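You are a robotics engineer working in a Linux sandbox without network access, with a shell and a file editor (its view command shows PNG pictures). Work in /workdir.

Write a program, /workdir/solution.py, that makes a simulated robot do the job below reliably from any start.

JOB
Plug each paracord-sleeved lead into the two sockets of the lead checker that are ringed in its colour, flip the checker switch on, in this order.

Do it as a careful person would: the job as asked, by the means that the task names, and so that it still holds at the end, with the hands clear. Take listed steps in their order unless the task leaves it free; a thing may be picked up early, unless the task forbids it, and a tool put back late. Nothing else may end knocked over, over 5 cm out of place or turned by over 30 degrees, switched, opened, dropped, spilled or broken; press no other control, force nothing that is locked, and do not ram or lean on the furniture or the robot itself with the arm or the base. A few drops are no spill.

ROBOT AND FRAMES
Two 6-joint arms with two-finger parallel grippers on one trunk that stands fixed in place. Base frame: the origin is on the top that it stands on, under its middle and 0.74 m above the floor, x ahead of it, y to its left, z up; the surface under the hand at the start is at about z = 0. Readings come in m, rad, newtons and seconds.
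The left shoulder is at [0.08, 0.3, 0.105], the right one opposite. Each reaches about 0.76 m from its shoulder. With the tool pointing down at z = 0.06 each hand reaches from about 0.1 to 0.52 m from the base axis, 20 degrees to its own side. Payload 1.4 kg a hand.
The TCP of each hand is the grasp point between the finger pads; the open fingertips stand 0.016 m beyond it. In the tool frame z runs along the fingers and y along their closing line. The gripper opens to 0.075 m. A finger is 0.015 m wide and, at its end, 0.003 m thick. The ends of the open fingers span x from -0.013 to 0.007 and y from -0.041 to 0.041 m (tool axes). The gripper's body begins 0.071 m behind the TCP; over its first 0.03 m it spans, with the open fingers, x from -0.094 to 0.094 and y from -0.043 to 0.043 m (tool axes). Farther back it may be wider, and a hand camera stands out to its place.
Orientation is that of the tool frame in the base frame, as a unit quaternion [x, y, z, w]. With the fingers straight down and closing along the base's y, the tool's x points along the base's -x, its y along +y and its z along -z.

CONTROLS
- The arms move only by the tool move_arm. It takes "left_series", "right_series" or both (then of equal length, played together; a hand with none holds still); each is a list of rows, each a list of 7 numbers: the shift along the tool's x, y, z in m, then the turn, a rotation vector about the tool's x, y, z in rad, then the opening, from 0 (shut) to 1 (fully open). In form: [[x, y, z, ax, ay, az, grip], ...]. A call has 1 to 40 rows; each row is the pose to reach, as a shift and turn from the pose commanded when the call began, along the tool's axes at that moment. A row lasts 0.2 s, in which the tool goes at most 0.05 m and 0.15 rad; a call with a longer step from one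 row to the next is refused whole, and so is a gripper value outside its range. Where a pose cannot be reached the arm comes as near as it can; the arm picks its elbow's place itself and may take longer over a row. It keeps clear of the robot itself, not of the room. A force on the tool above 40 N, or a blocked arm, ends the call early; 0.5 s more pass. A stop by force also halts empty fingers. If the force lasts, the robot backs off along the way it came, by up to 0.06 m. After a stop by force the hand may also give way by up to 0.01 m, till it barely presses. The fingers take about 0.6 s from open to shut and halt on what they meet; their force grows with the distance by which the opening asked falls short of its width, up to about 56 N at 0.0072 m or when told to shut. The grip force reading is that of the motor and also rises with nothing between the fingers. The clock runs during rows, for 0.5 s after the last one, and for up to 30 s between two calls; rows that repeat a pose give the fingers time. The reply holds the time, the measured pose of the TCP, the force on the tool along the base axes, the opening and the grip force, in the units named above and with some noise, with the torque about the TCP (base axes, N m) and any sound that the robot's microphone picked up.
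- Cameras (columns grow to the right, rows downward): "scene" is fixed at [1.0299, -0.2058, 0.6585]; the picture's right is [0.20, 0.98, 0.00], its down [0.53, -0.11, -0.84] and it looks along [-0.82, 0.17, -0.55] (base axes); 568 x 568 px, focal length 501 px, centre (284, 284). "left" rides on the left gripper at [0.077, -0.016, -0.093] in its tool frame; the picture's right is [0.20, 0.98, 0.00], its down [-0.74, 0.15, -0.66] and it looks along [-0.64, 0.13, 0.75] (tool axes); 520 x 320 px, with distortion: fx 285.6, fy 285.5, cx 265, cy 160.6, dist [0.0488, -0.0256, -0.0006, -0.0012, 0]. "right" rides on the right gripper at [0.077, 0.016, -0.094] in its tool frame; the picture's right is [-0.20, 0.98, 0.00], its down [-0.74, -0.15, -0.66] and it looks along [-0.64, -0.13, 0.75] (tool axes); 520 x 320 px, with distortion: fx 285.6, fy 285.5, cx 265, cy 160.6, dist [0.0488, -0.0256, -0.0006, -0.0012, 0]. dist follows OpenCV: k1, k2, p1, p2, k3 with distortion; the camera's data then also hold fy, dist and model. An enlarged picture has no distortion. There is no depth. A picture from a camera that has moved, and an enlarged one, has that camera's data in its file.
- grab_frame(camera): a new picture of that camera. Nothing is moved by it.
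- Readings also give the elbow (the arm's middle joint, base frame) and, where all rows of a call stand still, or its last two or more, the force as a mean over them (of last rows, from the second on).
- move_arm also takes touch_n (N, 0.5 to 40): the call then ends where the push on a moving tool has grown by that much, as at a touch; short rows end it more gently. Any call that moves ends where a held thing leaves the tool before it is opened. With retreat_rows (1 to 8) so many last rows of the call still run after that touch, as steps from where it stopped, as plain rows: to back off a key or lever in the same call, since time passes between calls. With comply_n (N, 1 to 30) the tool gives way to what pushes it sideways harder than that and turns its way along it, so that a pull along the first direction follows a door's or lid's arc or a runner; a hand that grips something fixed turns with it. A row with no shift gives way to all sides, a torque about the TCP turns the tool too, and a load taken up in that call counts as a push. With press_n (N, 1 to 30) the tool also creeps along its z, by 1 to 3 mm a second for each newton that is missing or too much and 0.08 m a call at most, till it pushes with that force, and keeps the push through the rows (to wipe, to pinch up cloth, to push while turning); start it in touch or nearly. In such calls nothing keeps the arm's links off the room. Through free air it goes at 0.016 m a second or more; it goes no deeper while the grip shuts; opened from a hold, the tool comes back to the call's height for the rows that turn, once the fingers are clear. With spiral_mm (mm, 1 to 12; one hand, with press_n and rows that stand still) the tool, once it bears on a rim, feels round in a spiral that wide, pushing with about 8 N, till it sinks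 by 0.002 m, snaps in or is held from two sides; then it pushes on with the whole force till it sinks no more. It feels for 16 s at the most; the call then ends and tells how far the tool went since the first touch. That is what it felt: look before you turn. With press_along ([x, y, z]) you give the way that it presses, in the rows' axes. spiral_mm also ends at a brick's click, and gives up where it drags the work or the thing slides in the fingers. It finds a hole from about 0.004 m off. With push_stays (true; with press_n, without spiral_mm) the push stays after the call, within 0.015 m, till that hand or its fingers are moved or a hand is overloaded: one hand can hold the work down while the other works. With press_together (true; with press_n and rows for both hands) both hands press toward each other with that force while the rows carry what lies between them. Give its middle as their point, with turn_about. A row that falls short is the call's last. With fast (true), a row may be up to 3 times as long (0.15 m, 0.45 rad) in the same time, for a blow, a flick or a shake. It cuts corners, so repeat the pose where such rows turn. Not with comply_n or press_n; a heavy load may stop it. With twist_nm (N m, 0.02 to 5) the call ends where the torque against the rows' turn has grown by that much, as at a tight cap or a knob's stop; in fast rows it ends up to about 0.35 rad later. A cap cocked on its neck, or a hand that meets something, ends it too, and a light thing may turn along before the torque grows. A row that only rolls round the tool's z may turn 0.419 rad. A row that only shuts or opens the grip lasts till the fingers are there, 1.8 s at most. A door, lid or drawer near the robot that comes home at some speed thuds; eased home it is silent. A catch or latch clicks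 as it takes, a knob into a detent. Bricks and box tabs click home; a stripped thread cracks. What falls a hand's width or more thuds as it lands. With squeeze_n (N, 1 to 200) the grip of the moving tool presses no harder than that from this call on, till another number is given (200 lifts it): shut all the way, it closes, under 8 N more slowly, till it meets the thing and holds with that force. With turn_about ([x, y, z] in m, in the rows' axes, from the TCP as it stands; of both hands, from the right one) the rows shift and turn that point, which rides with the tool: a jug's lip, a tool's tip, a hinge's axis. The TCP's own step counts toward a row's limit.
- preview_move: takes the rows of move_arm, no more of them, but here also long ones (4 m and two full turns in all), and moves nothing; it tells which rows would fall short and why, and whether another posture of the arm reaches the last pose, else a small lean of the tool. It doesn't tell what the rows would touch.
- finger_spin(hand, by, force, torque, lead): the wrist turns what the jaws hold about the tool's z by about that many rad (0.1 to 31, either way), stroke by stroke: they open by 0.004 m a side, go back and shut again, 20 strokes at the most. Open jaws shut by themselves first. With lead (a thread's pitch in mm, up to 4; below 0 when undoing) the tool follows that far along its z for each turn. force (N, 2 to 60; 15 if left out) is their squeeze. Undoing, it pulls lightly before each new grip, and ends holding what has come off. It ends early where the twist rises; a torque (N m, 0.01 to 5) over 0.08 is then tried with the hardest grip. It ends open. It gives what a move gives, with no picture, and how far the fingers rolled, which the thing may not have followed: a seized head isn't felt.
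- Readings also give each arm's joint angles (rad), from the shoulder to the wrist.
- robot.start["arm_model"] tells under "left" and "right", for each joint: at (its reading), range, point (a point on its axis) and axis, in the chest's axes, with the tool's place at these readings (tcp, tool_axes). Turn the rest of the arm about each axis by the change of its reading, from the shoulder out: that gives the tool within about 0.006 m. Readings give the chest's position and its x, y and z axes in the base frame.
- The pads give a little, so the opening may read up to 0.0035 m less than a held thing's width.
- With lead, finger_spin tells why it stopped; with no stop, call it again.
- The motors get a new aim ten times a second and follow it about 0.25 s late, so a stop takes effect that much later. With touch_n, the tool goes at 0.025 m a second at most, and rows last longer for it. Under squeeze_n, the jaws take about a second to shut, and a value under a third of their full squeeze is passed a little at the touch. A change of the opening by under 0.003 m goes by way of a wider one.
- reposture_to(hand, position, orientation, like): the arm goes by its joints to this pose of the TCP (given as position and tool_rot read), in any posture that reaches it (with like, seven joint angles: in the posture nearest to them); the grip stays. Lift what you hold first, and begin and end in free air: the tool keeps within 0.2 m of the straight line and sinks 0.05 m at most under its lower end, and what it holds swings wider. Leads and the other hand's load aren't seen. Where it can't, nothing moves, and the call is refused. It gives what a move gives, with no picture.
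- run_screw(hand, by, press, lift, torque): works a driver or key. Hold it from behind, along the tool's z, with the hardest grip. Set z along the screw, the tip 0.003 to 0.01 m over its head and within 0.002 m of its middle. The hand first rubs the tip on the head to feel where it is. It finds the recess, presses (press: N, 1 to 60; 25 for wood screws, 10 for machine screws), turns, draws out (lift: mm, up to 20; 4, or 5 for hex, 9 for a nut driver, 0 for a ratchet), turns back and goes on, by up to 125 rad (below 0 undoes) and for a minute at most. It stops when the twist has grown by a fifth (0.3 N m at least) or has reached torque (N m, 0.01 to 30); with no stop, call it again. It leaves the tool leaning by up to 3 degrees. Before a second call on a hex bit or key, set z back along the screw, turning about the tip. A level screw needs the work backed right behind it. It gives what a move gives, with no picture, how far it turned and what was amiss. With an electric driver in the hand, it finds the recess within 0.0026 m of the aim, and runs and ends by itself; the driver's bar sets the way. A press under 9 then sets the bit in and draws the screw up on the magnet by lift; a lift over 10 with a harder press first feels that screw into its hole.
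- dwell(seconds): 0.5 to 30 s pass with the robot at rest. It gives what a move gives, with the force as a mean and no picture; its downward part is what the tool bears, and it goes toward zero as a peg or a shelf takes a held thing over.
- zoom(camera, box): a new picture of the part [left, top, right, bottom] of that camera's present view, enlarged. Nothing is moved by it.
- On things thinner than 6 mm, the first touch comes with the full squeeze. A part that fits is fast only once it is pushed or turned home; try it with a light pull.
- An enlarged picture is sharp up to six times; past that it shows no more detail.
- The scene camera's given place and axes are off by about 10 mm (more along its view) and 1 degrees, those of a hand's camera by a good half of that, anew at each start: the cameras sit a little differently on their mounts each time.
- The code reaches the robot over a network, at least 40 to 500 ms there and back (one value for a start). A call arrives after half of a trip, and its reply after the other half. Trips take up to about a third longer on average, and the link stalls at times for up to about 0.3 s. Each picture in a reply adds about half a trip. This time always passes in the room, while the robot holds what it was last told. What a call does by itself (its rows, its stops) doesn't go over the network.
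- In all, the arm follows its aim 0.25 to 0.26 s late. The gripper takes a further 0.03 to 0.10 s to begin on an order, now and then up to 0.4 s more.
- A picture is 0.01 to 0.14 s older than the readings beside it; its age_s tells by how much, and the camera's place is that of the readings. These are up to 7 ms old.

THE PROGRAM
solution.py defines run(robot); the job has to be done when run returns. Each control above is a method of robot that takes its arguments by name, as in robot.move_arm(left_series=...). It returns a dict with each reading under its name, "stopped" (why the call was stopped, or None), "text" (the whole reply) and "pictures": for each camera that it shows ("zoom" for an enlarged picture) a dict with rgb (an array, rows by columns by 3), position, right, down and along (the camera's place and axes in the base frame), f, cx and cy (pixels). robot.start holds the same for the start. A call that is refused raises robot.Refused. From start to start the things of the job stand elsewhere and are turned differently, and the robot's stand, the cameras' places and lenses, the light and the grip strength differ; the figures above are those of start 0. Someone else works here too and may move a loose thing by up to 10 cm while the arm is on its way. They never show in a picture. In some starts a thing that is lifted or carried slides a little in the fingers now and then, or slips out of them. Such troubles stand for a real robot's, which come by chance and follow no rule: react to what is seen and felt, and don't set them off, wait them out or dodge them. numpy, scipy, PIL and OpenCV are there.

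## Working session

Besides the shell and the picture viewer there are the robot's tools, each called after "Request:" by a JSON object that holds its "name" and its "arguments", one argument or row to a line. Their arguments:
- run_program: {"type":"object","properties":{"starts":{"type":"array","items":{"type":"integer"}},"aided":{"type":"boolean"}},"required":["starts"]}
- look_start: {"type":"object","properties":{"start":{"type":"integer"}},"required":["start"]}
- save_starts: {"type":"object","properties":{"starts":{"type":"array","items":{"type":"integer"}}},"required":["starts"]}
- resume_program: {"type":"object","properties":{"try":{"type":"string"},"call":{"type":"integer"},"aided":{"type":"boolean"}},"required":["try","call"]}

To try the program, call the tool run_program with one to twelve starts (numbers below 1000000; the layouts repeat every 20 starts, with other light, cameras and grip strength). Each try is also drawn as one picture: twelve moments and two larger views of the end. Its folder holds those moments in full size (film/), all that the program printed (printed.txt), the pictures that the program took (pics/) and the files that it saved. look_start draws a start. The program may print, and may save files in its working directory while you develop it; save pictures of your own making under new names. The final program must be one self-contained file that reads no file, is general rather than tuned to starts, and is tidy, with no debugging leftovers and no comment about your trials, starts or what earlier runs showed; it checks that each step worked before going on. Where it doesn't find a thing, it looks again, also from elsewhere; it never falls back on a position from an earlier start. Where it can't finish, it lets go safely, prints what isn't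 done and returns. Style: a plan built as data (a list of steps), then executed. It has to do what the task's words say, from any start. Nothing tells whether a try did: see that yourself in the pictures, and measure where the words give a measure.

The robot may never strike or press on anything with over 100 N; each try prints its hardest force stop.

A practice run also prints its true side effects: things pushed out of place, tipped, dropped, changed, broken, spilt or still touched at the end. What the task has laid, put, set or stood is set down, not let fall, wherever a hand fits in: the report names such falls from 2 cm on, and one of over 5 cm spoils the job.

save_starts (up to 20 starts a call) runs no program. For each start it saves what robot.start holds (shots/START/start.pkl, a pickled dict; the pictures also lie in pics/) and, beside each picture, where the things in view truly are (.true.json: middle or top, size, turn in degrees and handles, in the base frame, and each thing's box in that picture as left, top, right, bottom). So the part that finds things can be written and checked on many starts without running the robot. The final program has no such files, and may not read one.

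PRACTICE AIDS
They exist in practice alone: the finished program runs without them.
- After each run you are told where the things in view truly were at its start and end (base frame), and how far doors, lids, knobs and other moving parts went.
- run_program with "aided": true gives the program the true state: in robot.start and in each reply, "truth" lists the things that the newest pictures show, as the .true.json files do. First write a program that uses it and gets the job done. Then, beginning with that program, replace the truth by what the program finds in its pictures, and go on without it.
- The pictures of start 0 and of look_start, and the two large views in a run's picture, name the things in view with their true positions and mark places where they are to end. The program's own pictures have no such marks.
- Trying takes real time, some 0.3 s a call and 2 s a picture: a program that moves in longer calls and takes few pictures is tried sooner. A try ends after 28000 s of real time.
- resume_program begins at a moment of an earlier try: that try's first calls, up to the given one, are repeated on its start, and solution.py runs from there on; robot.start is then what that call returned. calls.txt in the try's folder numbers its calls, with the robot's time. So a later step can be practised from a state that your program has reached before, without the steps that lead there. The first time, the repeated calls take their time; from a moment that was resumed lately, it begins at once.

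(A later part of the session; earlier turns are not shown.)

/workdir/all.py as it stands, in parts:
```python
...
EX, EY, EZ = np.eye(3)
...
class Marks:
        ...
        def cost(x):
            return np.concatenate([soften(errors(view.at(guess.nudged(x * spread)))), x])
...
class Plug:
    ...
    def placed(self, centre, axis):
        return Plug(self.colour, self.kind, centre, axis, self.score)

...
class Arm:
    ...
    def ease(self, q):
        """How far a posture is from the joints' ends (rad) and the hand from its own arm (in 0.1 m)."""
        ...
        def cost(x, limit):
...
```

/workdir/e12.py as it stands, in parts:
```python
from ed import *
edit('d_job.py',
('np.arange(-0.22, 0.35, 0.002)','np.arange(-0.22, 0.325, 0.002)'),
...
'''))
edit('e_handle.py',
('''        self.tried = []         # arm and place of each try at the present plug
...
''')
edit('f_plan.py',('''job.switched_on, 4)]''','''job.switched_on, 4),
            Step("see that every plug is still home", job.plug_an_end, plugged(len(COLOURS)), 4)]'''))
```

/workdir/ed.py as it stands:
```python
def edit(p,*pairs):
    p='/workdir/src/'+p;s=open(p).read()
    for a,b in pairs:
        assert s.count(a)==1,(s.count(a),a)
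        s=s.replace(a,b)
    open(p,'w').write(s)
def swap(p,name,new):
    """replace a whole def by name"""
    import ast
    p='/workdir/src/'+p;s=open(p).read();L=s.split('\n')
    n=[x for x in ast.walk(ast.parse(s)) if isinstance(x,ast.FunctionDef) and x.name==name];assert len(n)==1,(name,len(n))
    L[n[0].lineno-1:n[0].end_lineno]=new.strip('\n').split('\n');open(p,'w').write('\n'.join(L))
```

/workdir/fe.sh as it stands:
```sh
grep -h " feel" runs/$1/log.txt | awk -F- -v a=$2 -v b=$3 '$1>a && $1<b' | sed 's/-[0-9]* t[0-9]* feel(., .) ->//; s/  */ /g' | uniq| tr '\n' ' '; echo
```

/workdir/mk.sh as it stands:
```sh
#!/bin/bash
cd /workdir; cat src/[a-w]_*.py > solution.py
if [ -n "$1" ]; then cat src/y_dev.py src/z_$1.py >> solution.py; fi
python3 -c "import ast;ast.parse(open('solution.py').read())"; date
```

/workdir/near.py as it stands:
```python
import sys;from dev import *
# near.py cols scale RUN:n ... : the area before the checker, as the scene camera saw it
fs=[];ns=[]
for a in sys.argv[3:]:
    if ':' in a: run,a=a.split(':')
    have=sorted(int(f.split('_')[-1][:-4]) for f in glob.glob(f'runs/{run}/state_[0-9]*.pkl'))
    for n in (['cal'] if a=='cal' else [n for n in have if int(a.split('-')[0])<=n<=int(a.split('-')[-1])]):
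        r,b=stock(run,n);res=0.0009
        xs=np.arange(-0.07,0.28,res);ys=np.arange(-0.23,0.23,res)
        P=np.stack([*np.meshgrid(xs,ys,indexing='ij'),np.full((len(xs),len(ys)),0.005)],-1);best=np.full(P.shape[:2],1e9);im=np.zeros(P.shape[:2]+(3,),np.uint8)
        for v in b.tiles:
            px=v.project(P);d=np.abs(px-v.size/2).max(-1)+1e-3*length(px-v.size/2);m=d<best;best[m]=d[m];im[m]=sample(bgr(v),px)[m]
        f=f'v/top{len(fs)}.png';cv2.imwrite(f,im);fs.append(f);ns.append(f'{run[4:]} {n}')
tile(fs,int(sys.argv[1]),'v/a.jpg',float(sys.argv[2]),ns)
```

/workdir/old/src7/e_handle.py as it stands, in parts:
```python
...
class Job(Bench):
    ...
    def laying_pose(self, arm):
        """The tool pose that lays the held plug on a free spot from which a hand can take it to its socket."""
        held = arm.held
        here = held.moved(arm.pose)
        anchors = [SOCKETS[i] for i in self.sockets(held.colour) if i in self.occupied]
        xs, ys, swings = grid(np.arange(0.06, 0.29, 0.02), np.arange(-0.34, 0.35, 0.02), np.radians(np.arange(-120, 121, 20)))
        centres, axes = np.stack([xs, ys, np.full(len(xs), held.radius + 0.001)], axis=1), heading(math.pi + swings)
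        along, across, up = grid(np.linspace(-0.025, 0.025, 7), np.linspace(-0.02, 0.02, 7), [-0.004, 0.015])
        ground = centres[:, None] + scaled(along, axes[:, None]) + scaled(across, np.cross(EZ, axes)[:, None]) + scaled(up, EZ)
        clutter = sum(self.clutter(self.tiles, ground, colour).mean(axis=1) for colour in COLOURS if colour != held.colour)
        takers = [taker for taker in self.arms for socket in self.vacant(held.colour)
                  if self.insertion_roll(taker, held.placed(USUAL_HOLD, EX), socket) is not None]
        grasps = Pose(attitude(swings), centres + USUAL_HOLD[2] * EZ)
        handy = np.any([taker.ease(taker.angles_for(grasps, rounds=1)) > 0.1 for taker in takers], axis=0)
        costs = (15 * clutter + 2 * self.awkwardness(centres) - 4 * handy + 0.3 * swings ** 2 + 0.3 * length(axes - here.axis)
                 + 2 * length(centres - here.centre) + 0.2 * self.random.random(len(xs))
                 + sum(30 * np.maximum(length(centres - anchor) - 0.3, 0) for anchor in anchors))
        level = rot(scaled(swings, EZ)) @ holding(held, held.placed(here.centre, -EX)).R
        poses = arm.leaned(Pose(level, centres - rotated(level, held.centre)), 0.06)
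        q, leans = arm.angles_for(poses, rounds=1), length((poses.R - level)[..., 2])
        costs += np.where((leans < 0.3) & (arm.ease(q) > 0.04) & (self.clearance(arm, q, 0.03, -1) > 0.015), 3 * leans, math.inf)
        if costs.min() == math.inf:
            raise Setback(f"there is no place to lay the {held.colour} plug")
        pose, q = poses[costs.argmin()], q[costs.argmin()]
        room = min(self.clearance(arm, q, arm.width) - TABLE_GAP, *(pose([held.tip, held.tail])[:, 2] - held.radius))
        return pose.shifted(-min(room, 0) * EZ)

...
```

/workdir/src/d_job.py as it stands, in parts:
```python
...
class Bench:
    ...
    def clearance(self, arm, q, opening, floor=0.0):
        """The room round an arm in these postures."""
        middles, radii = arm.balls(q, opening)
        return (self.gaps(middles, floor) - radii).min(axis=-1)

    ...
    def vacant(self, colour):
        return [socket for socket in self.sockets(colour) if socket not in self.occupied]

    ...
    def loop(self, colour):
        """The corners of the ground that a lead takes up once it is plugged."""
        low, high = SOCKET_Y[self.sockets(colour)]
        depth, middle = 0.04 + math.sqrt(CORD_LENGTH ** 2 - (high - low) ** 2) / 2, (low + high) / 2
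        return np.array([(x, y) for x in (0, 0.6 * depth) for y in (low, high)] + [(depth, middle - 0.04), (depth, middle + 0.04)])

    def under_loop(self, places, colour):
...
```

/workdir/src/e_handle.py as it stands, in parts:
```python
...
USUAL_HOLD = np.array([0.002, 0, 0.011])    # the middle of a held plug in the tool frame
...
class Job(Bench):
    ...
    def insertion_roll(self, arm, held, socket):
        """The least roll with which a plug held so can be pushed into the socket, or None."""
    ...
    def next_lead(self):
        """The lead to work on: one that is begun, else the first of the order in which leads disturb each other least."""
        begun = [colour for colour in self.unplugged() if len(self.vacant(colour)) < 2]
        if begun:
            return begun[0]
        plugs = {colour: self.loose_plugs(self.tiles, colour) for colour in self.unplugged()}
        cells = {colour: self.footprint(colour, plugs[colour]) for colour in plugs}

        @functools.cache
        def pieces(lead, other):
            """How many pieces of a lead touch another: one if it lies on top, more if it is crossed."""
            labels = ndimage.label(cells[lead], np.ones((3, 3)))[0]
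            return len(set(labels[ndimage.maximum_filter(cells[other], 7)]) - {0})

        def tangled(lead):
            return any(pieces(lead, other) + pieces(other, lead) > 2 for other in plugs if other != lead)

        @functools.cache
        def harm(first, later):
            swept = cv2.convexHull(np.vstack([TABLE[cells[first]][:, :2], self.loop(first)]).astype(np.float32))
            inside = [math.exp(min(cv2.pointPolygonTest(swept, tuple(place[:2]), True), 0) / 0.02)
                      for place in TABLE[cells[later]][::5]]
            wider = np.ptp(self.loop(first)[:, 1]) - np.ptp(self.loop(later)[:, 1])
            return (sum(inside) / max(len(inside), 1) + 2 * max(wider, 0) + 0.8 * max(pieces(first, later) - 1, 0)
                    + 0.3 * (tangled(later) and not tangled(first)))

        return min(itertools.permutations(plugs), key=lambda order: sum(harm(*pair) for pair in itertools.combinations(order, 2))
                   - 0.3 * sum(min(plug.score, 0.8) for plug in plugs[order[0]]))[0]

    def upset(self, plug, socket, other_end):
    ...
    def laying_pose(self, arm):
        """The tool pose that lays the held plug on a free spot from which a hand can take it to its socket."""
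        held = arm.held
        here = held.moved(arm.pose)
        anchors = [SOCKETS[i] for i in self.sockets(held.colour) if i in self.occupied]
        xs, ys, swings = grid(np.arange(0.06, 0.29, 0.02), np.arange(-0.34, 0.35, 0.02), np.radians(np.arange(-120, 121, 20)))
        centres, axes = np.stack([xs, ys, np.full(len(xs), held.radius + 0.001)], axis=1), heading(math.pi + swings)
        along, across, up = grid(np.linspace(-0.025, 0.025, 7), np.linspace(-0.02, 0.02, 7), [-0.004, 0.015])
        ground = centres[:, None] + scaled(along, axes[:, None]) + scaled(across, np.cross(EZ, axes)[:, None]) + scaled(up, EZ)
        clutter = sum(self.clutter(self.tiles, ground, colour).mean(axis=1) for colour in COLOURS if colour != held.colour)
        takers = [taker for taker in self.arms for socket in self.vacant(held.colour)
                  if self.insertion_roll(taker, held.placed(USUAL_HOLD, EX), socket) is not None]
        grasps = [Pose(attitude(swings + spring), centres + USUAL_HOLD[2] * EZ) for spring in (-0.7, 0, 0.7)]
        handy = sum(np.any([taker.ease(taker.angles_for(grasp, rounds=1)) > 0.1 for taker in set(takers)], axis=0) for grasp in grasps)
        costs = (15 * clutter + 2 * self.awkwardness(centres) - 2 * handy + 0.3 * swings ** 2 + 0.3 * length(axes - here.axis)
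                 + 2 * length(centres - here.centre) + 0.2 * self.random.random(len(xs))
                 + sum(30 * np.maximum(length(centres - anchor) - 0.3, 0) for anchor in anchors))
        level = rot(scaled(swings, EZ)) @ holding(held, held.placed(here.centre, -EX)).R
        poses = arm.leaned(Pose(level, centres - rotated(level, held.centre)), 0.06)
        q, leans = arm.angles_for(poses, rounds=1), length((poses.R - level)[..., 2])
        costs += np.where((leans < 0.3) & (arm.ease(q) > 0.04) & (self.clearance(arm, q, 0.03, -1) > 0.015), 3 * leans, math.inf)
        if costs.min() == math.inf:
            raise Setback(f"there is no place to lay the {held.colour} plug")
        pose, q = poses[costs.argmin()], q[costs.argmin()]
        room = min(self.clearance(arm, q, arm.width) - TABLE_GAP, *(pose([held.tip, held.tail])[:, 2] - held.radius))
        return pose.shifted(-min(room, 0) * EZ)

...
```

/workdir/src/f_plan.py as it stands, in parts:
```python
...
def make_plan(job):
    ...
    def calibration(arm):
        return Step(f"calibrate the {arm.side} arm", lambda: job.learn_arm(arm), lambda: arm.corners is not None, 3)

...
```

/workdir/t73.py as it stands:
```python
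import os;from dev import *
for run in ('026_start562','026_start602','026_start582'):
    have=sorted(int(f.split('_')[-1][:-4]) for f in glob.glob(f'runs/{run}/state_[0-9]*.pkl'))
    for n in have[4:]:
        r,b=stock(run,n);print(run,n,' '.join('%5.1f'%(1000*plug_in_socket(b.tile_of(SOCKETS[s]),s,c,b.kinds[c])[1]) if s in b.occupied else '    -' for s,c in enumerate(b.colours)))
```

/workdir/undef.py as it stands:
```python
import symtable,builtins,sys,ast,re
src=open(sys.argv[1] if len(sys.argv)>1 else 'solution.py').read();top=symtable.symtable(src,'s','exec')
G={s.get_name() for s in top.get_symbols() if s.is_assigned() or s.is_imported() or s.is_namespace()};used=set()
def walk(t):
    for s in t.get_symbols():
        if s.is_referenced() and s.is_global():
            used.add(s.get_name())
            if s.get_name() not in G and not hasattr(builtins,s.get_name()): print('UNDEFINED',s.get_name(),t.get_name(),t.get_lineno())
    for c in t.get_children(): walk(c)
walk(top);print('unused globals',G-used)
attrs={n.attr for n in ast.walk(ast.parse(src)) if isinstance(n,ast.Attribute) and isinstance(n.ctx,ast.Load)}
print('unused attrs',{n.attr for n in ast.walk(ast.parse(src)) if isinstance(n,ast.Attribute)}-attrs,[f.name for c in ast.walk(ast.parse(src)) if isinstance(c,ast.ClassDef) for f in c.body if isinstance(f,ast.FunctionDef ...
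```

```bash
cd /workdir && python3 - <<'E'
from ed import *
edit('d_job.py',("""        return np.array([(x, y) for x in (0, 0.6 * depth) for y in (low, high)] + [(depth, middle - 0.04), (depth, middle + 0.04)])
""","""        return np.array([*itertools.product((0, 0.6 * depth), (low, high)), (depth, middle - 0.04), (depth, middle + 0.04)])
"""))
edit('e_handle.py',("""        return min(itertools.permutations(plugs), key=lambda order: sum(harm(*pair) for pair in itertools.combinations(order, 2))
                   - 0.3 * sum(min(plug.score, 0.8) for plug in plugs[order[0]]))[0]
""","""        def cost(order):
            in_view = sum(min(plug.score, 0.8) for plug in plugs[order[0]])
            return sum(harm(*pair) for pair in itertools.combinations(order, 2)) - 0.3 * in_view

        return min(itertools.permutations(plugs), key=cost)[0]
"""),
("""        takers = [taker for taker in self.arms for socket in self.vacant(held.colour)
                  if self.insertion_roll(taker, held.placed(USUAL_HOLD, EX), socket) is not None]
""","""        takers = {taker for taker in self.arms for socket in self.vacant(held.colour)
                  if self.insertion_roll(taker, held.placed(USUAL_HOLD, EX), socket) is not None}
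"""),
("""> 0.1 for taker in set(takers)], axis=0) for grasp in grasps)
""","""> 0.1 for taker in takers], axis=0)
                    for grasp in grasps)
"""),
("""        costs += np.where((leans < 0.3) & (arm.ease(q) > 0.04) & (self.clearance(arm, q, 0.03, -1) > 0.015), 3 * leans, math.inf)
""","""        good = (leans < 0.3) & (arm.ease(q) > 0.04) & (self.clearance(arm, q, 0.03, -1) > 0.015)
        costs += np.where(good, 3 * leans, math.inf)
"""))
E
mkdir -p old/src12 && cp src/*.py old/src12/; ./mk.sh; python3 undef.py; ./mk.sh exp6
```

```text
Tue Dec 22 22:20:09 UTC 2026
unused globals {'run'}
unused attrs set() []
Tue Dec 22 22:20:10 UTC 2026
```

Request:
{"name": "run_program", "arguments": {
  "starts": [406,419,420,421,428,430,433,438],
  "aided": true
}}

```text
start 406: the program ran to its end; ended at 797 s after 606 calls; force stops 0; side effects: none; picture: runs/028_start406/film.png
truly, at the start (base frame, m): yellow lead middle [0.527, 0.129, 0.003]; yellow plug middle [0.397, 0.116, 0.008], turned 86.0 degrees; yellow plug middle [0.4, 0.16, 0.008], turned 86.0 degrees; teal lead middle [0.391, 0.304, 0.003]; teal plug middle [0.269, 0.289, 0.006], turned 87.0 degrees; teal plug middle [0.271, 0.332, 0.006], turned 87.0 degrees; red lead middle [0.304, -0.363, 0.003]; red plug middle [0.186, -0.419, 0.008], turned 106.0 degrees; red plug middle [0.174, -0.377, 0.008], turned 106.0 degrees; purple lead middle [0.579, -0.031, 0.002]; purple plug middle [0.516, -0.146, 0.007], turned 141.0 degrees; purple plug middle [0.482, -0.118, 0.007], turned 141.0 degrees; green lead middle [0.434, -0.238, 0.003]; green plug middle [0.311, -0.248, 0.006], turned 105.0 degrees; checker switch middle [0.225, -0.013, 0.079], slid to 0.0 (shut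 0.0, open 0.018); middle gear middle [0.265, 0.585, 0.011], turned 90.0 degrees
truly, at the end (base frame, m): yellow lead middle [0.348, -0.088, 0.026]; yellow plug middle [0.255, 0.033, 0.034], turned 89.0 degrees; yellow plug middle [0.255, -0.211, 0.034], turned 91.0 degrees; teal lead middle [0.34, -0.017, 0.038]; teal plug middle [0.263, 0.14, 0.034], turned 88.0 degrees; teal plug middle [0.263, -0.174, 0.034], turned 92.0 degrees; red lead middle [0.351, -0.018, 0.029]; red plug middle [0.255, 0.105, 0.034], turned 90.0 degrees; red plug middle [0.255, -0.139, 0.034], turned 91.0 degrees; purple lead middle [0.381, -0.053, 0.015]; purple plug middle [0.255, -0.103, 0.034], turned 90.0 degrees; purple plug middle [0.255, -0.003, 0.034], turned 90.0 degrees; green lead middle [0.371, 0.0, 0.023]; green plug middle [0.263, 0.069, 0.034], turned 91.0 degrees; green plug middle [0.263, -0.067, 0.034], turned 91.0 degrees; checker switch middle [0.225, 0.005, 0.079], slid to 0.018 (shut 0.0, open 0.018)
truly, parts that move: checker switch slides from 0 (shut) to 18 (open) mm: 0 at the start, 0 to 18 on the way, 18 at the end
All leads are plugged and the checker is on.

start 419: the program ran to its end; ended at 943 s after 678 calls; force stops 0; side effects: none; picture: runs/028_start419/film.png
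truly, at the start (base frame, m): yellow lead middle [0.467, 0.23, 0.003]; yellow plug middle [0.346, 0.18, 0.008], turned 102.0 degrees; yellow plug middle [0.337, 0.223, 0.008], turned 102.0 degrees; teal lead middle [0.31, 0.318, 0.003]; teal plug middle [0.222, 0.232, 0.006], turned 124.0 degrees; red lead middle [0.371, -0.361, 0.005]; purple lead middle [0.444, -0.079, 0.003]; purple plug middle [0.422, -0.208, 0.008], turned 161.0 degrees; purple plug middle [0.381, -0.193, 0.008], turned 161.0 degrees; green lead middle [0.401, -0.303, 0.005]; green plug middle [0.285, -0.331, 0.006], turned 94.0 degrees; checker switch middle [0.225, -0.013, 0.079], slid to 0.0 (shut 0.0, open 0.018); middle gear middle [0.265, 0.585, 0.011], turned 90.0 degrees; small gear middle [0.18, 0.568, 0.021], turned 90.0 degrees; spacer sleeve middle [0.11, 0.59, 0.013], turned 90.0 degrees
truly, at the end (base frame, m): yellow lead middle [0.336, -0.084, 0.031]; yellow plug middle [0.255, -0.211, 0.034], turned 91.0 degrees; yellow plug middle [0.255, 0.033, 0.034], turned 89.0 degrees; teal lead middle [0.337, -0.018, 0.031]; teal plug middle [0.263, 0.14, 0.034], turned 89.0 degrees; teal plug middle [0.263, -0.175, 0.034], turned 91.0 degrees; red lead middle [0.34, -0.027, 0.025]; red plug middle [0.256, 0.105, 0.034], turned 89.0 degrees; red plug middle [0.255, -0.139, 0.034], turned 91.0 degrees; purple lead middle [0.381, -0.052, 0.015]; purple plug middle [0.255, -0.103, 0.034], turned 90.0 degrees; purple plug middle [0.255, -0.003, 0.034], turned 90.0 degrees; green lead middle [0.345, -0.035, 0.027]; green plug middle [0.263, 0.068, 0.034], turned 88.0 degrees; green plug middle [0.263, -0.067, 0.033], turned 90.0 degrees; checker switch middle [0.225, 0.005, 0.079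], slid to 0.018 (shut 0.0, open 0.018)
truly, parts that move: checker switch slides from 0 (shut) to 18 (open) mm: 0 at the start, 0 to 18 on the way, 18 at the end
All leads are plugged and the checker is on.

start 420: the program ran to its end; ended at 933 s after 664 calls; force stops 0; side effects: none; picture: runs/028_start420/film.png
truly, at the start (base frame, m): yellow lead middle [0.479, 0.184, 0.003]; yellow plug middle [0.356, 0.229, 0.008], turned 60.0 degrees; yellow plug middle [0.378, 0.267, 0.008], turned 60.0 degrees; teal lead middle [0.39, 0.31, 0.003]; teal plug middle [0.279, 0.257, 0.006], turned 106.0 degrees; teal plug middle [0.267, 0.299, 0.006], turned 106.0 degrees; red lead middle [0.339, -0.386, 0.003]; red plug middle [0.233, -0.463, 0.008], turned 117.0 degrees; red plug middle [0.213, -0.424, 0.008], turned 117.0 degrees; purple lead middle [0.496, -0.055, 0.003]; purple plug middle [0.52, -0.184, 0.008], turned -180.0 degrees; purple plug middle [0.476, -0.184, 0.008], turned -180.0 degrees; green lead middle [0.447, -0.231, 0.003]; green plug middle [0.323, -0.229, 0.006], turned 79.0 degrees; green plug middle [0.332, -0.186, 0.006], turned 79.0 degrees; checker switch middle [0.225, -0.013, 0.079], slid to 0.0 (shut 0.0, open 0.018)
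truly, at the end (base frame, m): yellow lead middle [0.342, -0.087, 0.025]; yellow plug middle [0.255, 0.033, 0.034], turned 89.0 degrees; yellow plug middle [0.255, -0.211, 0.034], turned 91.0 degrees; teal lead middle [0.337, -0.018, 0.032]; teal plug middle [0.263, 0.14, 0.034], turned 89.0 degrees; teal plug middle [0.263, -0.175, 0.034], turned 91.0 degrees; red lead middle [0.36, -0.027, 0.025]; red plug middle [0.255, 0.105, 0.034], turned 89.0 degrees; red plug middle [0.255, -0.139, 0.034], turned 90.0 degrees; purple lead middle [0.381, -0.054, 0.014]; purple plug middle [0.255, -0.103, 0.034], turned 90.0 degrees; purple plug middle [0.255, -0.003, 0.034], turned 90.0 degrees; green lead middle [0.369, 0.003, 0.019]; green plug middle [0.263, 0.069, 0.034], turned 89.0 degrees; green plug middle [0.263, -0.067, 0.034], turned 91.0 degrees; checker switch middle [0.225, 0.005, 0.079], slid to 0.018 (shut 0.0, open 0.018)
truly, parts that move: checker switch slides from 0 (shut) to 18 (open) mm: 0 at the start, 0 to 18 on the way, 18 at the end
All leads are plugged and the checker is on.

start 421: the program ran to its end; ended at 1194 s after 809 calls; force stops 0; side effects: none; picture: runs/028_start421/film.png
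truly, at the start (base frame, m): yellow lead middle [0.504, 0.265, 0.003]; yellow plug middle [0.406, 0.179, 0.008], turned 121.0 degrees; yellow plug middle [0.383, 0.216, 0.008], turned 121.0 degrees; teal lead middle [0.373, 0.263, 0.003]; teal plug middle [0.251, 0.233, 0.006], turned 75.0 degrees; teal plug middle [0.262, 0.276, 0.006], turned 75.0 degrees; red lead middle [0.289, -0.427, 0.003]; red plug middle [0.168, -0.374, 0.008], turned 57.0 degrees; purple lead middle [0.457, 0.125, 0.003]; purple plug middle [0.467, -0.002, 0.008], turned -178.0 degrees; purple plug middle [0.423, -0.004, 0.008], turned -178.0 degrees; green lead middle [0.535, -0.257, 0.003]; green plug middle [0.42, -0.301, 0.006], turned 101.0 degrees; green plug middle [0.412, -0.258, 0.006], turned 101.0 degrees; checker switch middle [0.225, -0.013, 0.079], slid to 0.0 (shut 0.0, open 0.018); small gear middle [0.18, 0.568, 0.021], turned 90.0 degrees
truly, at the end (base frame, m): yellow lead middle [0.33, -0.094, 0.025]; yellow plug middle [0.255, -0.211, 0.034], turned 91.0 degrees; yellow plug middle [0.255, 0.033, 0.034], turned 89.0 degrees; teal lead middle [0.318, -0.019, 0.04]; teal plug middle [0.263, -0.174, 0.034], turned 92.0 degrees; teal plug middle [0.263, 0.14, 0.034], turned 87.0 degrees; red lead middle [0.351, -0.017, 0.028]; red plug middle [0.255, 0.105, 0.034], turned 89.0 degrees; red plug middle [0.255, -0.139, 0.034], turned 91.0 degrees; purple lead middle [0.379, -0.067, 0.014]; purple plug middle [0.256, -0.103, 0.034], turned 90.0 degrees; purple plug middle [0.255, -0.003, 0.034], turned 90.0 degrees; green lead middle [0.369, 0.003, 0.019]; green plug middle [0.263, 0.069, 0.034], turned 89.0 degrees; green plug middle [0.263, -0.067, 0.034], turned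 91.0 degrees; checker switch middle [0.225, 0.005, 0.079], slid to 0.018 (shut 0.0, open 0.018)
truly, parts that move: checker switch slides from 0 (shut) to 18 (open) mm: 0 at the start, 0 to 18 on the way, 18 at the end
All leads are plugged and the checker is on.

start 428: the program ran to its end; ended at 1201 s after 777 calls; force stops 0; side effects: none; picture: runs/028_start428/film.png
truly, at the start (base frame, m): yellow lead middle [0.526, 0.259, 0.003]; yellow plug middle [0.421, 0.181, 0.008], turned 117.0 degrees; yellow plug middle [0.402, 0.22, 0.008], turned 117.0 degrees; teal lead middle [0.406, 0.357, 0.003]; teal plug middle [0.299, 0.296, 0.006], turned 109.0 degrees; teal plug middle [0.285, 0.338, 0.006], turned 109.0 degrees; red lead middle [0.461, -0.465, 0.006]; red plug middle [0.336, -0.424, 0.008], turned 63.0 degrees; red plug middle [0.357, -0.384, 0.007], turned 62.0 degrees; purple lead middle [0.44, -0.06, 0.003]; purple plug middle [0.471, -0.187, 0.008], turned -176.0 degrees; purple plug middle [0.427, -0.19, 0.008], turned -176.0 degrees; green lead middle [0.351, -0.433, 0.003]; green plug middle [0.24, -0.379, 0.006], turned 54.0 degrees; checker switch middle [0.225, -0.013, 0.079], slid to 0.0 (shut 0.0, open 0.018); small gear middle [0.18, 0.568, 0.021], turned 90.0 degrees
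truly, at the end (base frame, m): yellow lead middle [0.348, -0.089, 0.03]; yellow plug middle [0.255, 0.033, 0.034], turned 89.0 degrees; yellow plug middle [0.255, -0.211, 0.034], turned 91.0 degrees; teal lead middle [0.34, -0.017, 0.035]; teal plug middle [0.263, 0.14, 0.034], turned 88.0 degrees; teal plug middle [0.263, -0.174, 0.034], turned 92.0 degrees; red lead middle [0.348, -0.018, 0.027]; red plug middle [0.255, -0.139, 0.034], turned -89.0 degrees; red plug middle [0.255, 0.105, 0.034], turned -91.0 degrees; purple lead middle [0.381, -0.052, 0.015]; purple plug middle [0.255, -0.103, 0.034], turned 90.0 degrees; purple plug middle [0.255, -0.003, 0.034], turned 90.0 degrees; green lead middle [0.369, 0.002, 0.02]; green plug middle [0.263, 0.069, 0.034], turned 89.0 degrees; green plug middle [0.263, -0.067, 0.034], turned 91.0 degrees; checker switch middle [0.225, 0.005, 0.079], slid to 0.018 (shut 0.0, open 0.018)
truly, parts that move: checker switch slides from 0 (shut) to 18 (open) mm: 0 at the start, 0 to 18 on the way, 18 at the end
All leads are plugged and the checker is on.

start 430: the program ran to its end; ended at 920 s after 701 calls; force stops 0; side effects: none; picture: runs/028_start430/film.png
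truly, at the start (base frame, m): yellow lead middle [0.399, 0.292, 0.009]; yellow plug middle [0.286, 0.229, 0.008], turned 111.0 degrees; yellow plug middle [0.27, 0.271, 0.008], turned 111.0 degrees; teal lead middle [0.515, 0.28, 0.003]; teal plug middle [0.392, 0.292, 0.006], turned 74.0 degrees; teal plug middle [0.404, 0.334, 0.006], turned 74.0 degrees; red lead middle [0.424, -0.51, 0.003]; red plug middle [0.296, -0.48, 0.008], turned 67.0 degrees; red plug middle [0.313, -0.44, 0.008], turned 67.0 degrees; purple lead middle [0.362, -0.026, 0.003]; purple plug middle [0.388, -0.154, 0.008], turned -178.0 degrees; purple plug middle [0.344, -0.155, 0.008], turned -178.0 degrees; green lead middle [0.554, -0.31, 0.003]; green plug middle [0.432, -0.291, 0.006], turned 71.0 degrees; green plug middle [0.446, -0.249, 0.006], turned 71.0 degrees; checker switch middle [0.225, -0.013, 0.079], slid to 0.0 (shut 0.0, open 0.018)
truly, at the end (base frame, m): yellow lead middle [0.344, -0.086, 0.025]; yellow plug middle [0.256, 0.033, 0.034], turned 89.0 degrees; yellow plug middle [0.255, -0.211, 0.034], turned 91.0 degrees; teal lead middle [0.341, -0.018, 0.033]; teal plug middle [0.263, 0.14, 0.034], turned 88.0 degrees; teal plug middle [0.263, -0.175, 0.034], turned 91.0 degrees; red lead middle [0.348, -0.019, 0.027]; red plug middle [0.255, 0.105, 0.034], turned 89.0 degrees; red plug middle [0.255, -0.139, 0.034], turned 91.0 degrees; purple lead middle [0.381, -0.051, 0.015]; purple plug middle [0.255, -0.103, 0.034], turned 90.0 degrees; purple plug middle [0.255, -0.003, 0.034], turned 90.0 degrees; green lead middle [0.369, 0.003, 0.019]; green plug middle [0.263, 0.069, 0.034], turned 90.0 degrees; green plug middle [0.263, -0.067, 0.034], turned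 91.0 degrees; checker switch middle [0.225, 0.005, 0.079], slid to 0.018 (shut 0.0, open 0.018)
truly, parts that move: checker switch slides from 0 (shut) to 18 (open) mm: 0 at the start, 0 to 18 on the way, 18 at the end
All leads are plugged and the checker is on.

start 433: the program ran to its end; ended at 841 s after 666 calls; force stops 0; side effects: none; picture: runs/028_start433/film.png
truly, at the start (base frame, m): yellow lead middle [0.435, 0.117, 0.003]; yellow plug middle [0.304, 0.114, 0.008], turned 81.0 degrees; yellow plug middle [0.311, 0.158, 0.008], turned 81.0 degrees; teal lead middle [0.504, 0.348, 0.003]; teal plug middle [0.394, 0.293, 0.006], turned 107.0 degrees; teal plug middle [0.381, 0.335, 0.006], turned 107.0 degrees; red lead middle [0.333, -0.415, 0.003]; red plug middle [0.203, -0.398, 0.008], turned 73.0 degrees; red plug middle [0.216, -0.356, 0.008], turned 73.0 degrees; purple lead middle [0.373, -0.063, 0.003]; purple plug middle [0.443, -0.174, 0.008], turned -158.0 degrees; purple plug middle [0.403, -0.19, 0.008], turned -157.0 degrees; green lead middle [0.41, -0.245, 0.003]; green plug middle [0.319, -0.328, 0.006], turned 122.0 degrees; green plug middle [0.295, -0.291, 0.006], turned 122.0 degrees; checker switch middle [0.225, -0.013, 0.079], slid to 0.0 (shut 0.0, open 0.018)
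truly, at the end (base frame, m): yellow lead middle [0.345, -0.089, 0.023]; yellow plug middle [0.255, 0.033, 0.034], turned 90.0 degrees; yellow plug middle [0.255, -0.211, 0.034], turned 91.0 degrees; teal lead middle [0.339, -0.017, 0.034]; teal plug middle [0.263, 0.141, 0.034], turned 89.0 degrees; teal plug middle [0.263, -0.175, 0.034], turned 91.0 degrees; red lead middle [0.337, -0.014, 0.031]; red plug middle [0.255, -0.139, 0.034], turned 91.0 degrees; red plug middle [0.255, 0.105, 0.034], turned 90.0 degrees; purple lead middle [0.381, -0.053, 0.016]; purple plug middle [0.255, -0.103, 0.034], turned 90.0 degrees; purple plug middle [0.255, -0.003, 0.034], turned 90.0 degrees; green lead middle [0.334, 0.038, 0.024]; green plug middle [0.264, -0.067, 0.034], turned 90.0 degrees; green plug middle [0.263, 0.069, 0.034], turned 91.0 degrees; checker switch middle [0.225, 0.005, 0.079], slid to 0.018 (shut 0.0, open 0.018)
truly, parts that move: checker switch slides from 0 (shut) to 18 (open) mm: 0 at the start, 0 to 18 on the way, 18 at the end
All leads are plugged and the checker is on.

start 438: the program ran to its end; ended at 926 s after 659 calls; force stops 0; side effects: none; picture: runs/028_start438/film.png
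truly, at the start (base frame, m): yellow lead middle [0.422, 0.193, 0.003]; yellow plug middle [0.291, 0.187, 0.008], turned 83.0 degrees; yellow plug middle [0.297, 0.231, 0.008], turned 83.0 degrees; teal lead middle [0.356, 0.314, 0.003]; teal plug middle [0.233, 0.315, 0.006], turned 80.0 degrees; teal plug middle [0.241, 0.358, 0.006], turned 80.0 degrees; red lead middle [0.36, -0.352, 0.003]; red plug middle [0.251, -0.422, 0.008], turned 117.0 degrees; red plug middle [0.231, -0.383, 0.008], turned 117.0 degrees; purple lead middle [0.545, 0.02, 0.003]; purple plug middle [0.495, -0.101, 0.008], turned 148.0 degrees; purple plug middle [0.458, -0.078, 0.008], turned 148.0 degrees; green lead middle [0.506, -0.302, 0.003]; green plug middle [0.384, -0.285, 0.006], turned 72.0 degrees; green plug middle [0.397, -0.243, 0.006], turned 72.0 degrees; checker switch middle [0.225, -0.013, 0.079], slid to 0.0 (shut 0.0, open 0.018)
truly, at the end (base frame, m): yellow lead middle [0.353, -0.088, 0.029]; yellow plug middle [0.255, 0.033, 0.034], turned 89.0 degrees; yellow plug middle [0.255, -0.211, 0.034], turned 90.0 degrees; teal lead middle [0.34, -0.018, 0.032]; teal plug middle [0.263, 0.14, 0.034], turned 89.0 degrees; teal plug middle [0.263, -0.174, 0.034], turned 91.0 degrees; red lead middle [0.347, -0.017, 0.028]; red plug middle [0.255, 0.105, 0.034], turned 90.0 degrees; red plug middle [0.255, -0.139, 0.034], turned 91.0 degrees; purple lead middle [0.381, -0.055, 0.014]; purple plug middle [0.255, -0.103, 0.034], turned 90.0 degrees; purple plug middle [0.255, -0.003, 0.034], turned 90.0 degrees; green lead middle [0.369, 0.003, 0.018]; green plug middle [0.263, 0.069, 0.034], turned 89.0 degrees; green plug middle [0.263, -0.067, 0.034], turned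 91.0 degrees; checker switch middle [0.225, 0.005, 0.079], slid to 0.018 (shut 0.0, open 0.018)
truly, parts that move: checker switch slides from 0 (shut) to 18 (open) mm: 0 at the start, 0 to 18 on the way, 18 at the end
All leads are plugged and the checker is on.
```

```bash
cd /workdir; python3 lg.py '028_*' | sed 's/ |[LR][a-z][0-9] x1/./g' | cut -c1-1400
```

```text
028_start406: !60 learn_arm: right hand has no clear way;... |Rg7 {DROP 241 <green c[102.8 54.2 92.1] y-171.3 u-6.6 s0.79> } x1. |Ly0 {DROP 327 <yellow c[146.4 202.5 40.7] y117.2 u0.9 s0.77> } !329 deliver: yellow plug is not between fingers;..... { [597] {'heard': 'click'} } 598:push_switch real 735
028_start419:. |Rp3 {DROP 138 <purple c[164.4 -144.2 90.4] y-114.7 u0.2 s0.74> } { [139] {'heard': 'thud'} } !140 deliver: purple plug is not between fingers;.... |Rr8 {DROP 353 <red c[158.7 -191.2 82.5] y-104.8 u0.2 s0.76> } { [354] {'heard': 'thud'} } !355 deliver: red plug is not between fingers;. |Ly6 {DROP 427 <yellow c[106.9 218.6 78.1] y-167.5 u0.4 s0.78> } { [428] {'heard': 'thud'} } !429 deliver: yellow plug is not between fingers;.... { [640] {'heard': 'click'} } 641:push_switch 669:press_home real 843
028_start420:. |Rp3 {DROP 144 <purple c[165.9 -97.8 89] y-137.4 u-0.9 s0.73> } { [145] {'heard': 'thud'} } !146 deliver: purple plug is not between fingers;.. |Rg7 {DROP 261 <green c[101.6 -87.5 89.4] y-152.0 u-2.7 s0.81> } { [262] {'heard': 'thud'} } !263 deliver: green plug is not between fingers; |Lg7 {DROP 296 <green c[35.9 104.1 36] y179.9 u-0.0 s0.76> } !298 insert: green plug is not between fingers;....... { [655] {'heard': 'click'} } 656:push_switch real 794
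028_start421:.... |Ly6 {DROP 280 <yellow c[165.6 219.1 80.4] y-148.4 u0.4 s0.79> } !282 deliver: yellow plug is not between fingers;..... |Lt1 {DROP 554 <teal c[99.7 154.2 90] y151.7 u-8.4 s0.81> } { [555] {'heard': 'thud'} } !556 deliver: teal plug is not between fingers; |Lt1 !572 pick: left fingers came down on something; 602:press_home |Lt1 !616 pick: left fingers came down on something; |Rt1 !629 approach: another lead hangs over teal plug; |none { [648] {'heard': 'pop'} } 669:put_down 669:start_over |Lt9 {DROP 692 <teal c[108.2 181.2 88.9] y-177.2 u0.4 s0.70> } { [693] {'heard': 'thud'} } !694 deliver: teal plug is not between fingers; |Lt9 x3. { [800] {'heard': 'click'} } 801:push_switch real 1002
028_start428:. |Rp3 {DROP 147 <purple c[75.1 -69.7 87] y-179.8 u0.7 s0.69> } { [148] {'heard': 'thud'} } !149 insert: purple plug is not between fingers;. |Rg4 {DROP 220 <green c[99.6 -196.4 90.5] y159.1 u0.1 s0.80> } { [221] {'heard': 'thud'} } !222 deliver: green plug is not between fingers; |Rg4 {DROP 244 <green c[33.9 -344.8 88.6] y175.3 u0.5 s0.76> } { [245] {'heard': 'thud'} } !246 deliver: green plug is not between fingers;.. |Lr8 !354 approach: another lead hangs over red plug;. |Lr8 !410 approach: another lead hangs over red plug; |none { [430] {'heard': 'pop'} } 451:put_down 451:start_over |Rr2 x3..... { [768] {'heard': 'click'} } 769:push_switch real 1022
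028_start430:.. |Ly6 {DROP 185 <yellow c[49.3 269.5 42.8] y-158.7 u0.3 s0.74> } !187 deliver: yellow plug is not between fingers; |Ly6 {DROP 208 <yellow c[33.9 309.7 44.2] y-158.9 u0.3 s0.77> } !210 deliver: yellow plug is not between fingers; |Ry6 !230 deliver: yellow plug needs another grip; 240:put_down. |Ly0 {DROP 308 <yellow c[100 249.2 89.6] y148.7 u-3.8 s0.77> } { [309] {'heard': 'thud'} } !310 deliver: yellow plug is not between fingers; |Ry0 !333 pick: fingers took more than yellow plug, or took it askew;. |Rg4 x2..... { [692] {'heard': 'click'} } 693:push_switch real 829
028_start433:.. |Rg4 {DROP 199 <green c[41.7 -34 90] y-179.9 u0.2 s0.66> } { [200] {'heard': 'thud'} } !201 insert: green plug is not between fingers;... |Ry0 {DROP 363 <yellow c[100.8 -123.7 89.6] y175.3 u-2.1 s0.76> } !365 deliver: yellow plug is not between fingers;. |Rr2 {DROP 439 <red c[-13.1 -324.3 82] y163.1 u0.3 s0.70> } { [440] {'heard': 'thud'} } !441 deliver: red plug is not between fingers;.... { [657] {'heard': 'click'} } 658:push_switch real 812
028_start438:..... |Ly0 {DROP 339 <yellow c[52.9 -175.7 44.2] y-180.0 u-0.5 s0.66> } !341 insert: yellow plug is not between fingers;.... |Lt1 {DROP 557 <teal c[99.6 343.7 39.7] y129.8 u-0.1 s0.77> } !559 deliver: teal plug is not between fingers; |Lt1 {DROP 582 <teal c[100.5 315.3 91.1] y129.5 u-1.2 s0.81> } { [583] {'heard': 'thud'} } !584 deliver: teal plug is not between fingers;. { [650] {'heard': 'click'} } 651:push_switch real 794
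```

```bash
cd /workdir && grep -A60 "push_switch" runs/028_start419/log.txt | grep -v "SAVED\|free_h" | uniq | cut -c1-90 | tr '\n' ';' | sed 's/t[0-9]* feel//g'; echo; sed -i "s/for run in .*/for run in sys.argv[1:]:/" t73.py; python3 t73.py 028_start419; python3 near.py 3 0.9 028_start419:630-700
```

```text
637-641 t896 push_switch() -> None;641-649 t903 survey() -> None occ [4] seated 9 knob 40.3;649-649 t903 next_lead() -> green;652-652 (R, 4) -> (-0.344, [-12.5  -0.5   1.7]);653-653 (R, 4) -> (-0.209, [-13.6   0.3   1.5]);654-654 (R, 4) -> (1.29, [-14.3  -0.    1.4]);655-655 (R, 4) -> (2.9, [-14.2   0.1   1.2]);656-656 (R, 4) -> (4.33, [-14.1   0.5   1.2]);657-657 (R, 4) -> (5.95, [-14.    0.9   1.2]);658-658 (R, 4) -> (7.83, [-13.8   1.    1. ]);659-659 (R, 4) -> (9.66, [-13.6   1.4   1. ]);660-660 (R, 4) -> (11.9, [-13.4   1.6   0.4]);661-661 (R, 4) -> (14.2, [-13.2   2.4   1. ]);662-662 (R, 4) -> (14.9, [-13.5   1.9   0.1]);663-663 (R, 4) -> (16.3, [-13.7   2.2   0.1]);664-664 (R, 4) -> (0.189, [-13.4   0.2   0.9]);665-665 (R, 4) -> (-3.56, [-13.3  -0.6   1. ]);666-669 t936 let_go(R) -> None;652-669 t936 seat(R, 4, f, f) -> None;649-669 t936 press_home(4) -> None;669-678 t942 survey() -> None occ [] seated 10 knob 40.3;real 843.1541428565979 cpu 43.080775267;
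028_start419 296     -     -     -  -2.0  -1.2  -2.0     -  -1.5     -     -
028_start419 343     -     -  -1.5  -2.0  -1.2  -1.8     -  -1.5     -     -
028_start419 366     -     -  -1.5  -2.0  -1.2  -1.8     -  -1.5     -     -
028_start419 417     -     -  -1.5  -2.0  -1.2  -1.8     -  -1.5  -0.8     -
028_start419 440     -     -  -1.5  -2.0  -1.2  -1.8     -  -1.5  -0.8     -
028_start419 487     -     -  -1.5  -1.5  -1.0  -1.8   0.3  -1.0   0.3     -
028_start419 540  -2.8     -  -1.5  -1.5  -0.2  -0.8   0.3  -0.2   0.3     -
028_start419 584  -2.8     -  -1.5  -1.5  -0.2  -0.8   0.3  -0.2   0.3  -1.5
028_start419 637  -2.8  -1.0  -1.5  -1.5   0.3  -0.8   0.3  -0.2   0.3  -1.5
028_start419 649  -2.8  -1.0  -1.5  -0.8   1.0  -0.8   0.3   0.3   0.3  -1.5
028_start419 678  -2.8  -1.0  -1.5  -0.8   1.0  -0.8   0.3  -0.2   0.3  -1.5
```

View /workdir/v/a.jpg

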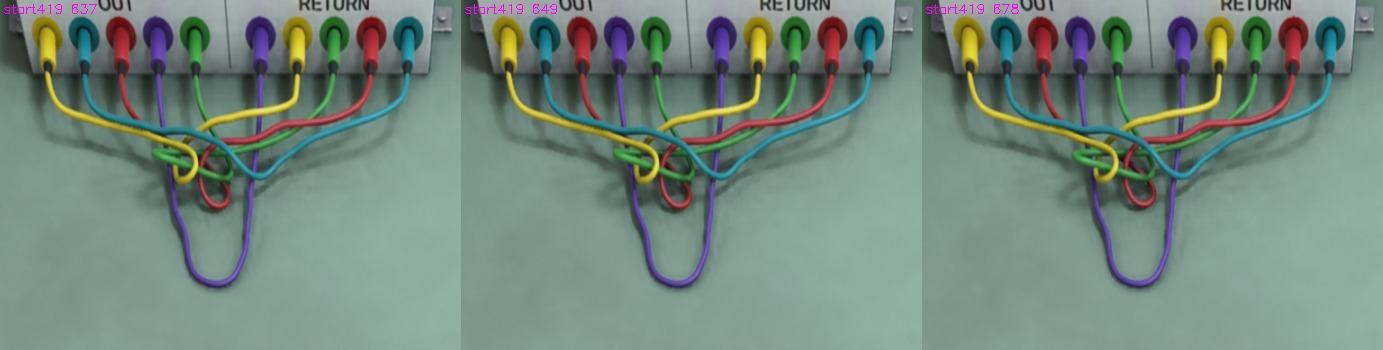

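```bash
cd /workdir && python3 - <<'E'
from ed import *
edit('f_plan.py',("lambda: arm.corners is not None, 3)","lambda: arm.corners is not None, 5)"))
E
mkdir -p old/src13 && cp src/*.py old/src13/; ./mk.sh; python3 undef.py; wc -l solution.py; grep -n -i "open(\|pickle\|truth\|print(\|debug\|trial\|start [0-9]\|layout\|import os\|TODO" solution.py; md5sum solution.py
```

```text
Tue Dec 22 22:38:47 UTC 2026
unused globals {'run'}
unused attrs set() []
1941 solution.py
523:    def errors(trial):
524:        seen = view.project(trial.outline(view.pose.p)[0])
1277:    def footprint(self, colour, plugs):
1476:        cells = {colour: self.footprint(colour, plugs[colour]) for colour in plugs}
1937:            print(f"Could not {step.name}: {trouble}.")
1938:            print("Not done:", "; ".join(step.name for step in plan[index:]) + ".")
1939:            print("Leads not plugged:", ", ".join(job.unplugged()) or "none")
1941:    print("All leads are plugged and the checker is on.")
0245ee1a8dc65038dd7df18aa68161ab  solution.py
```

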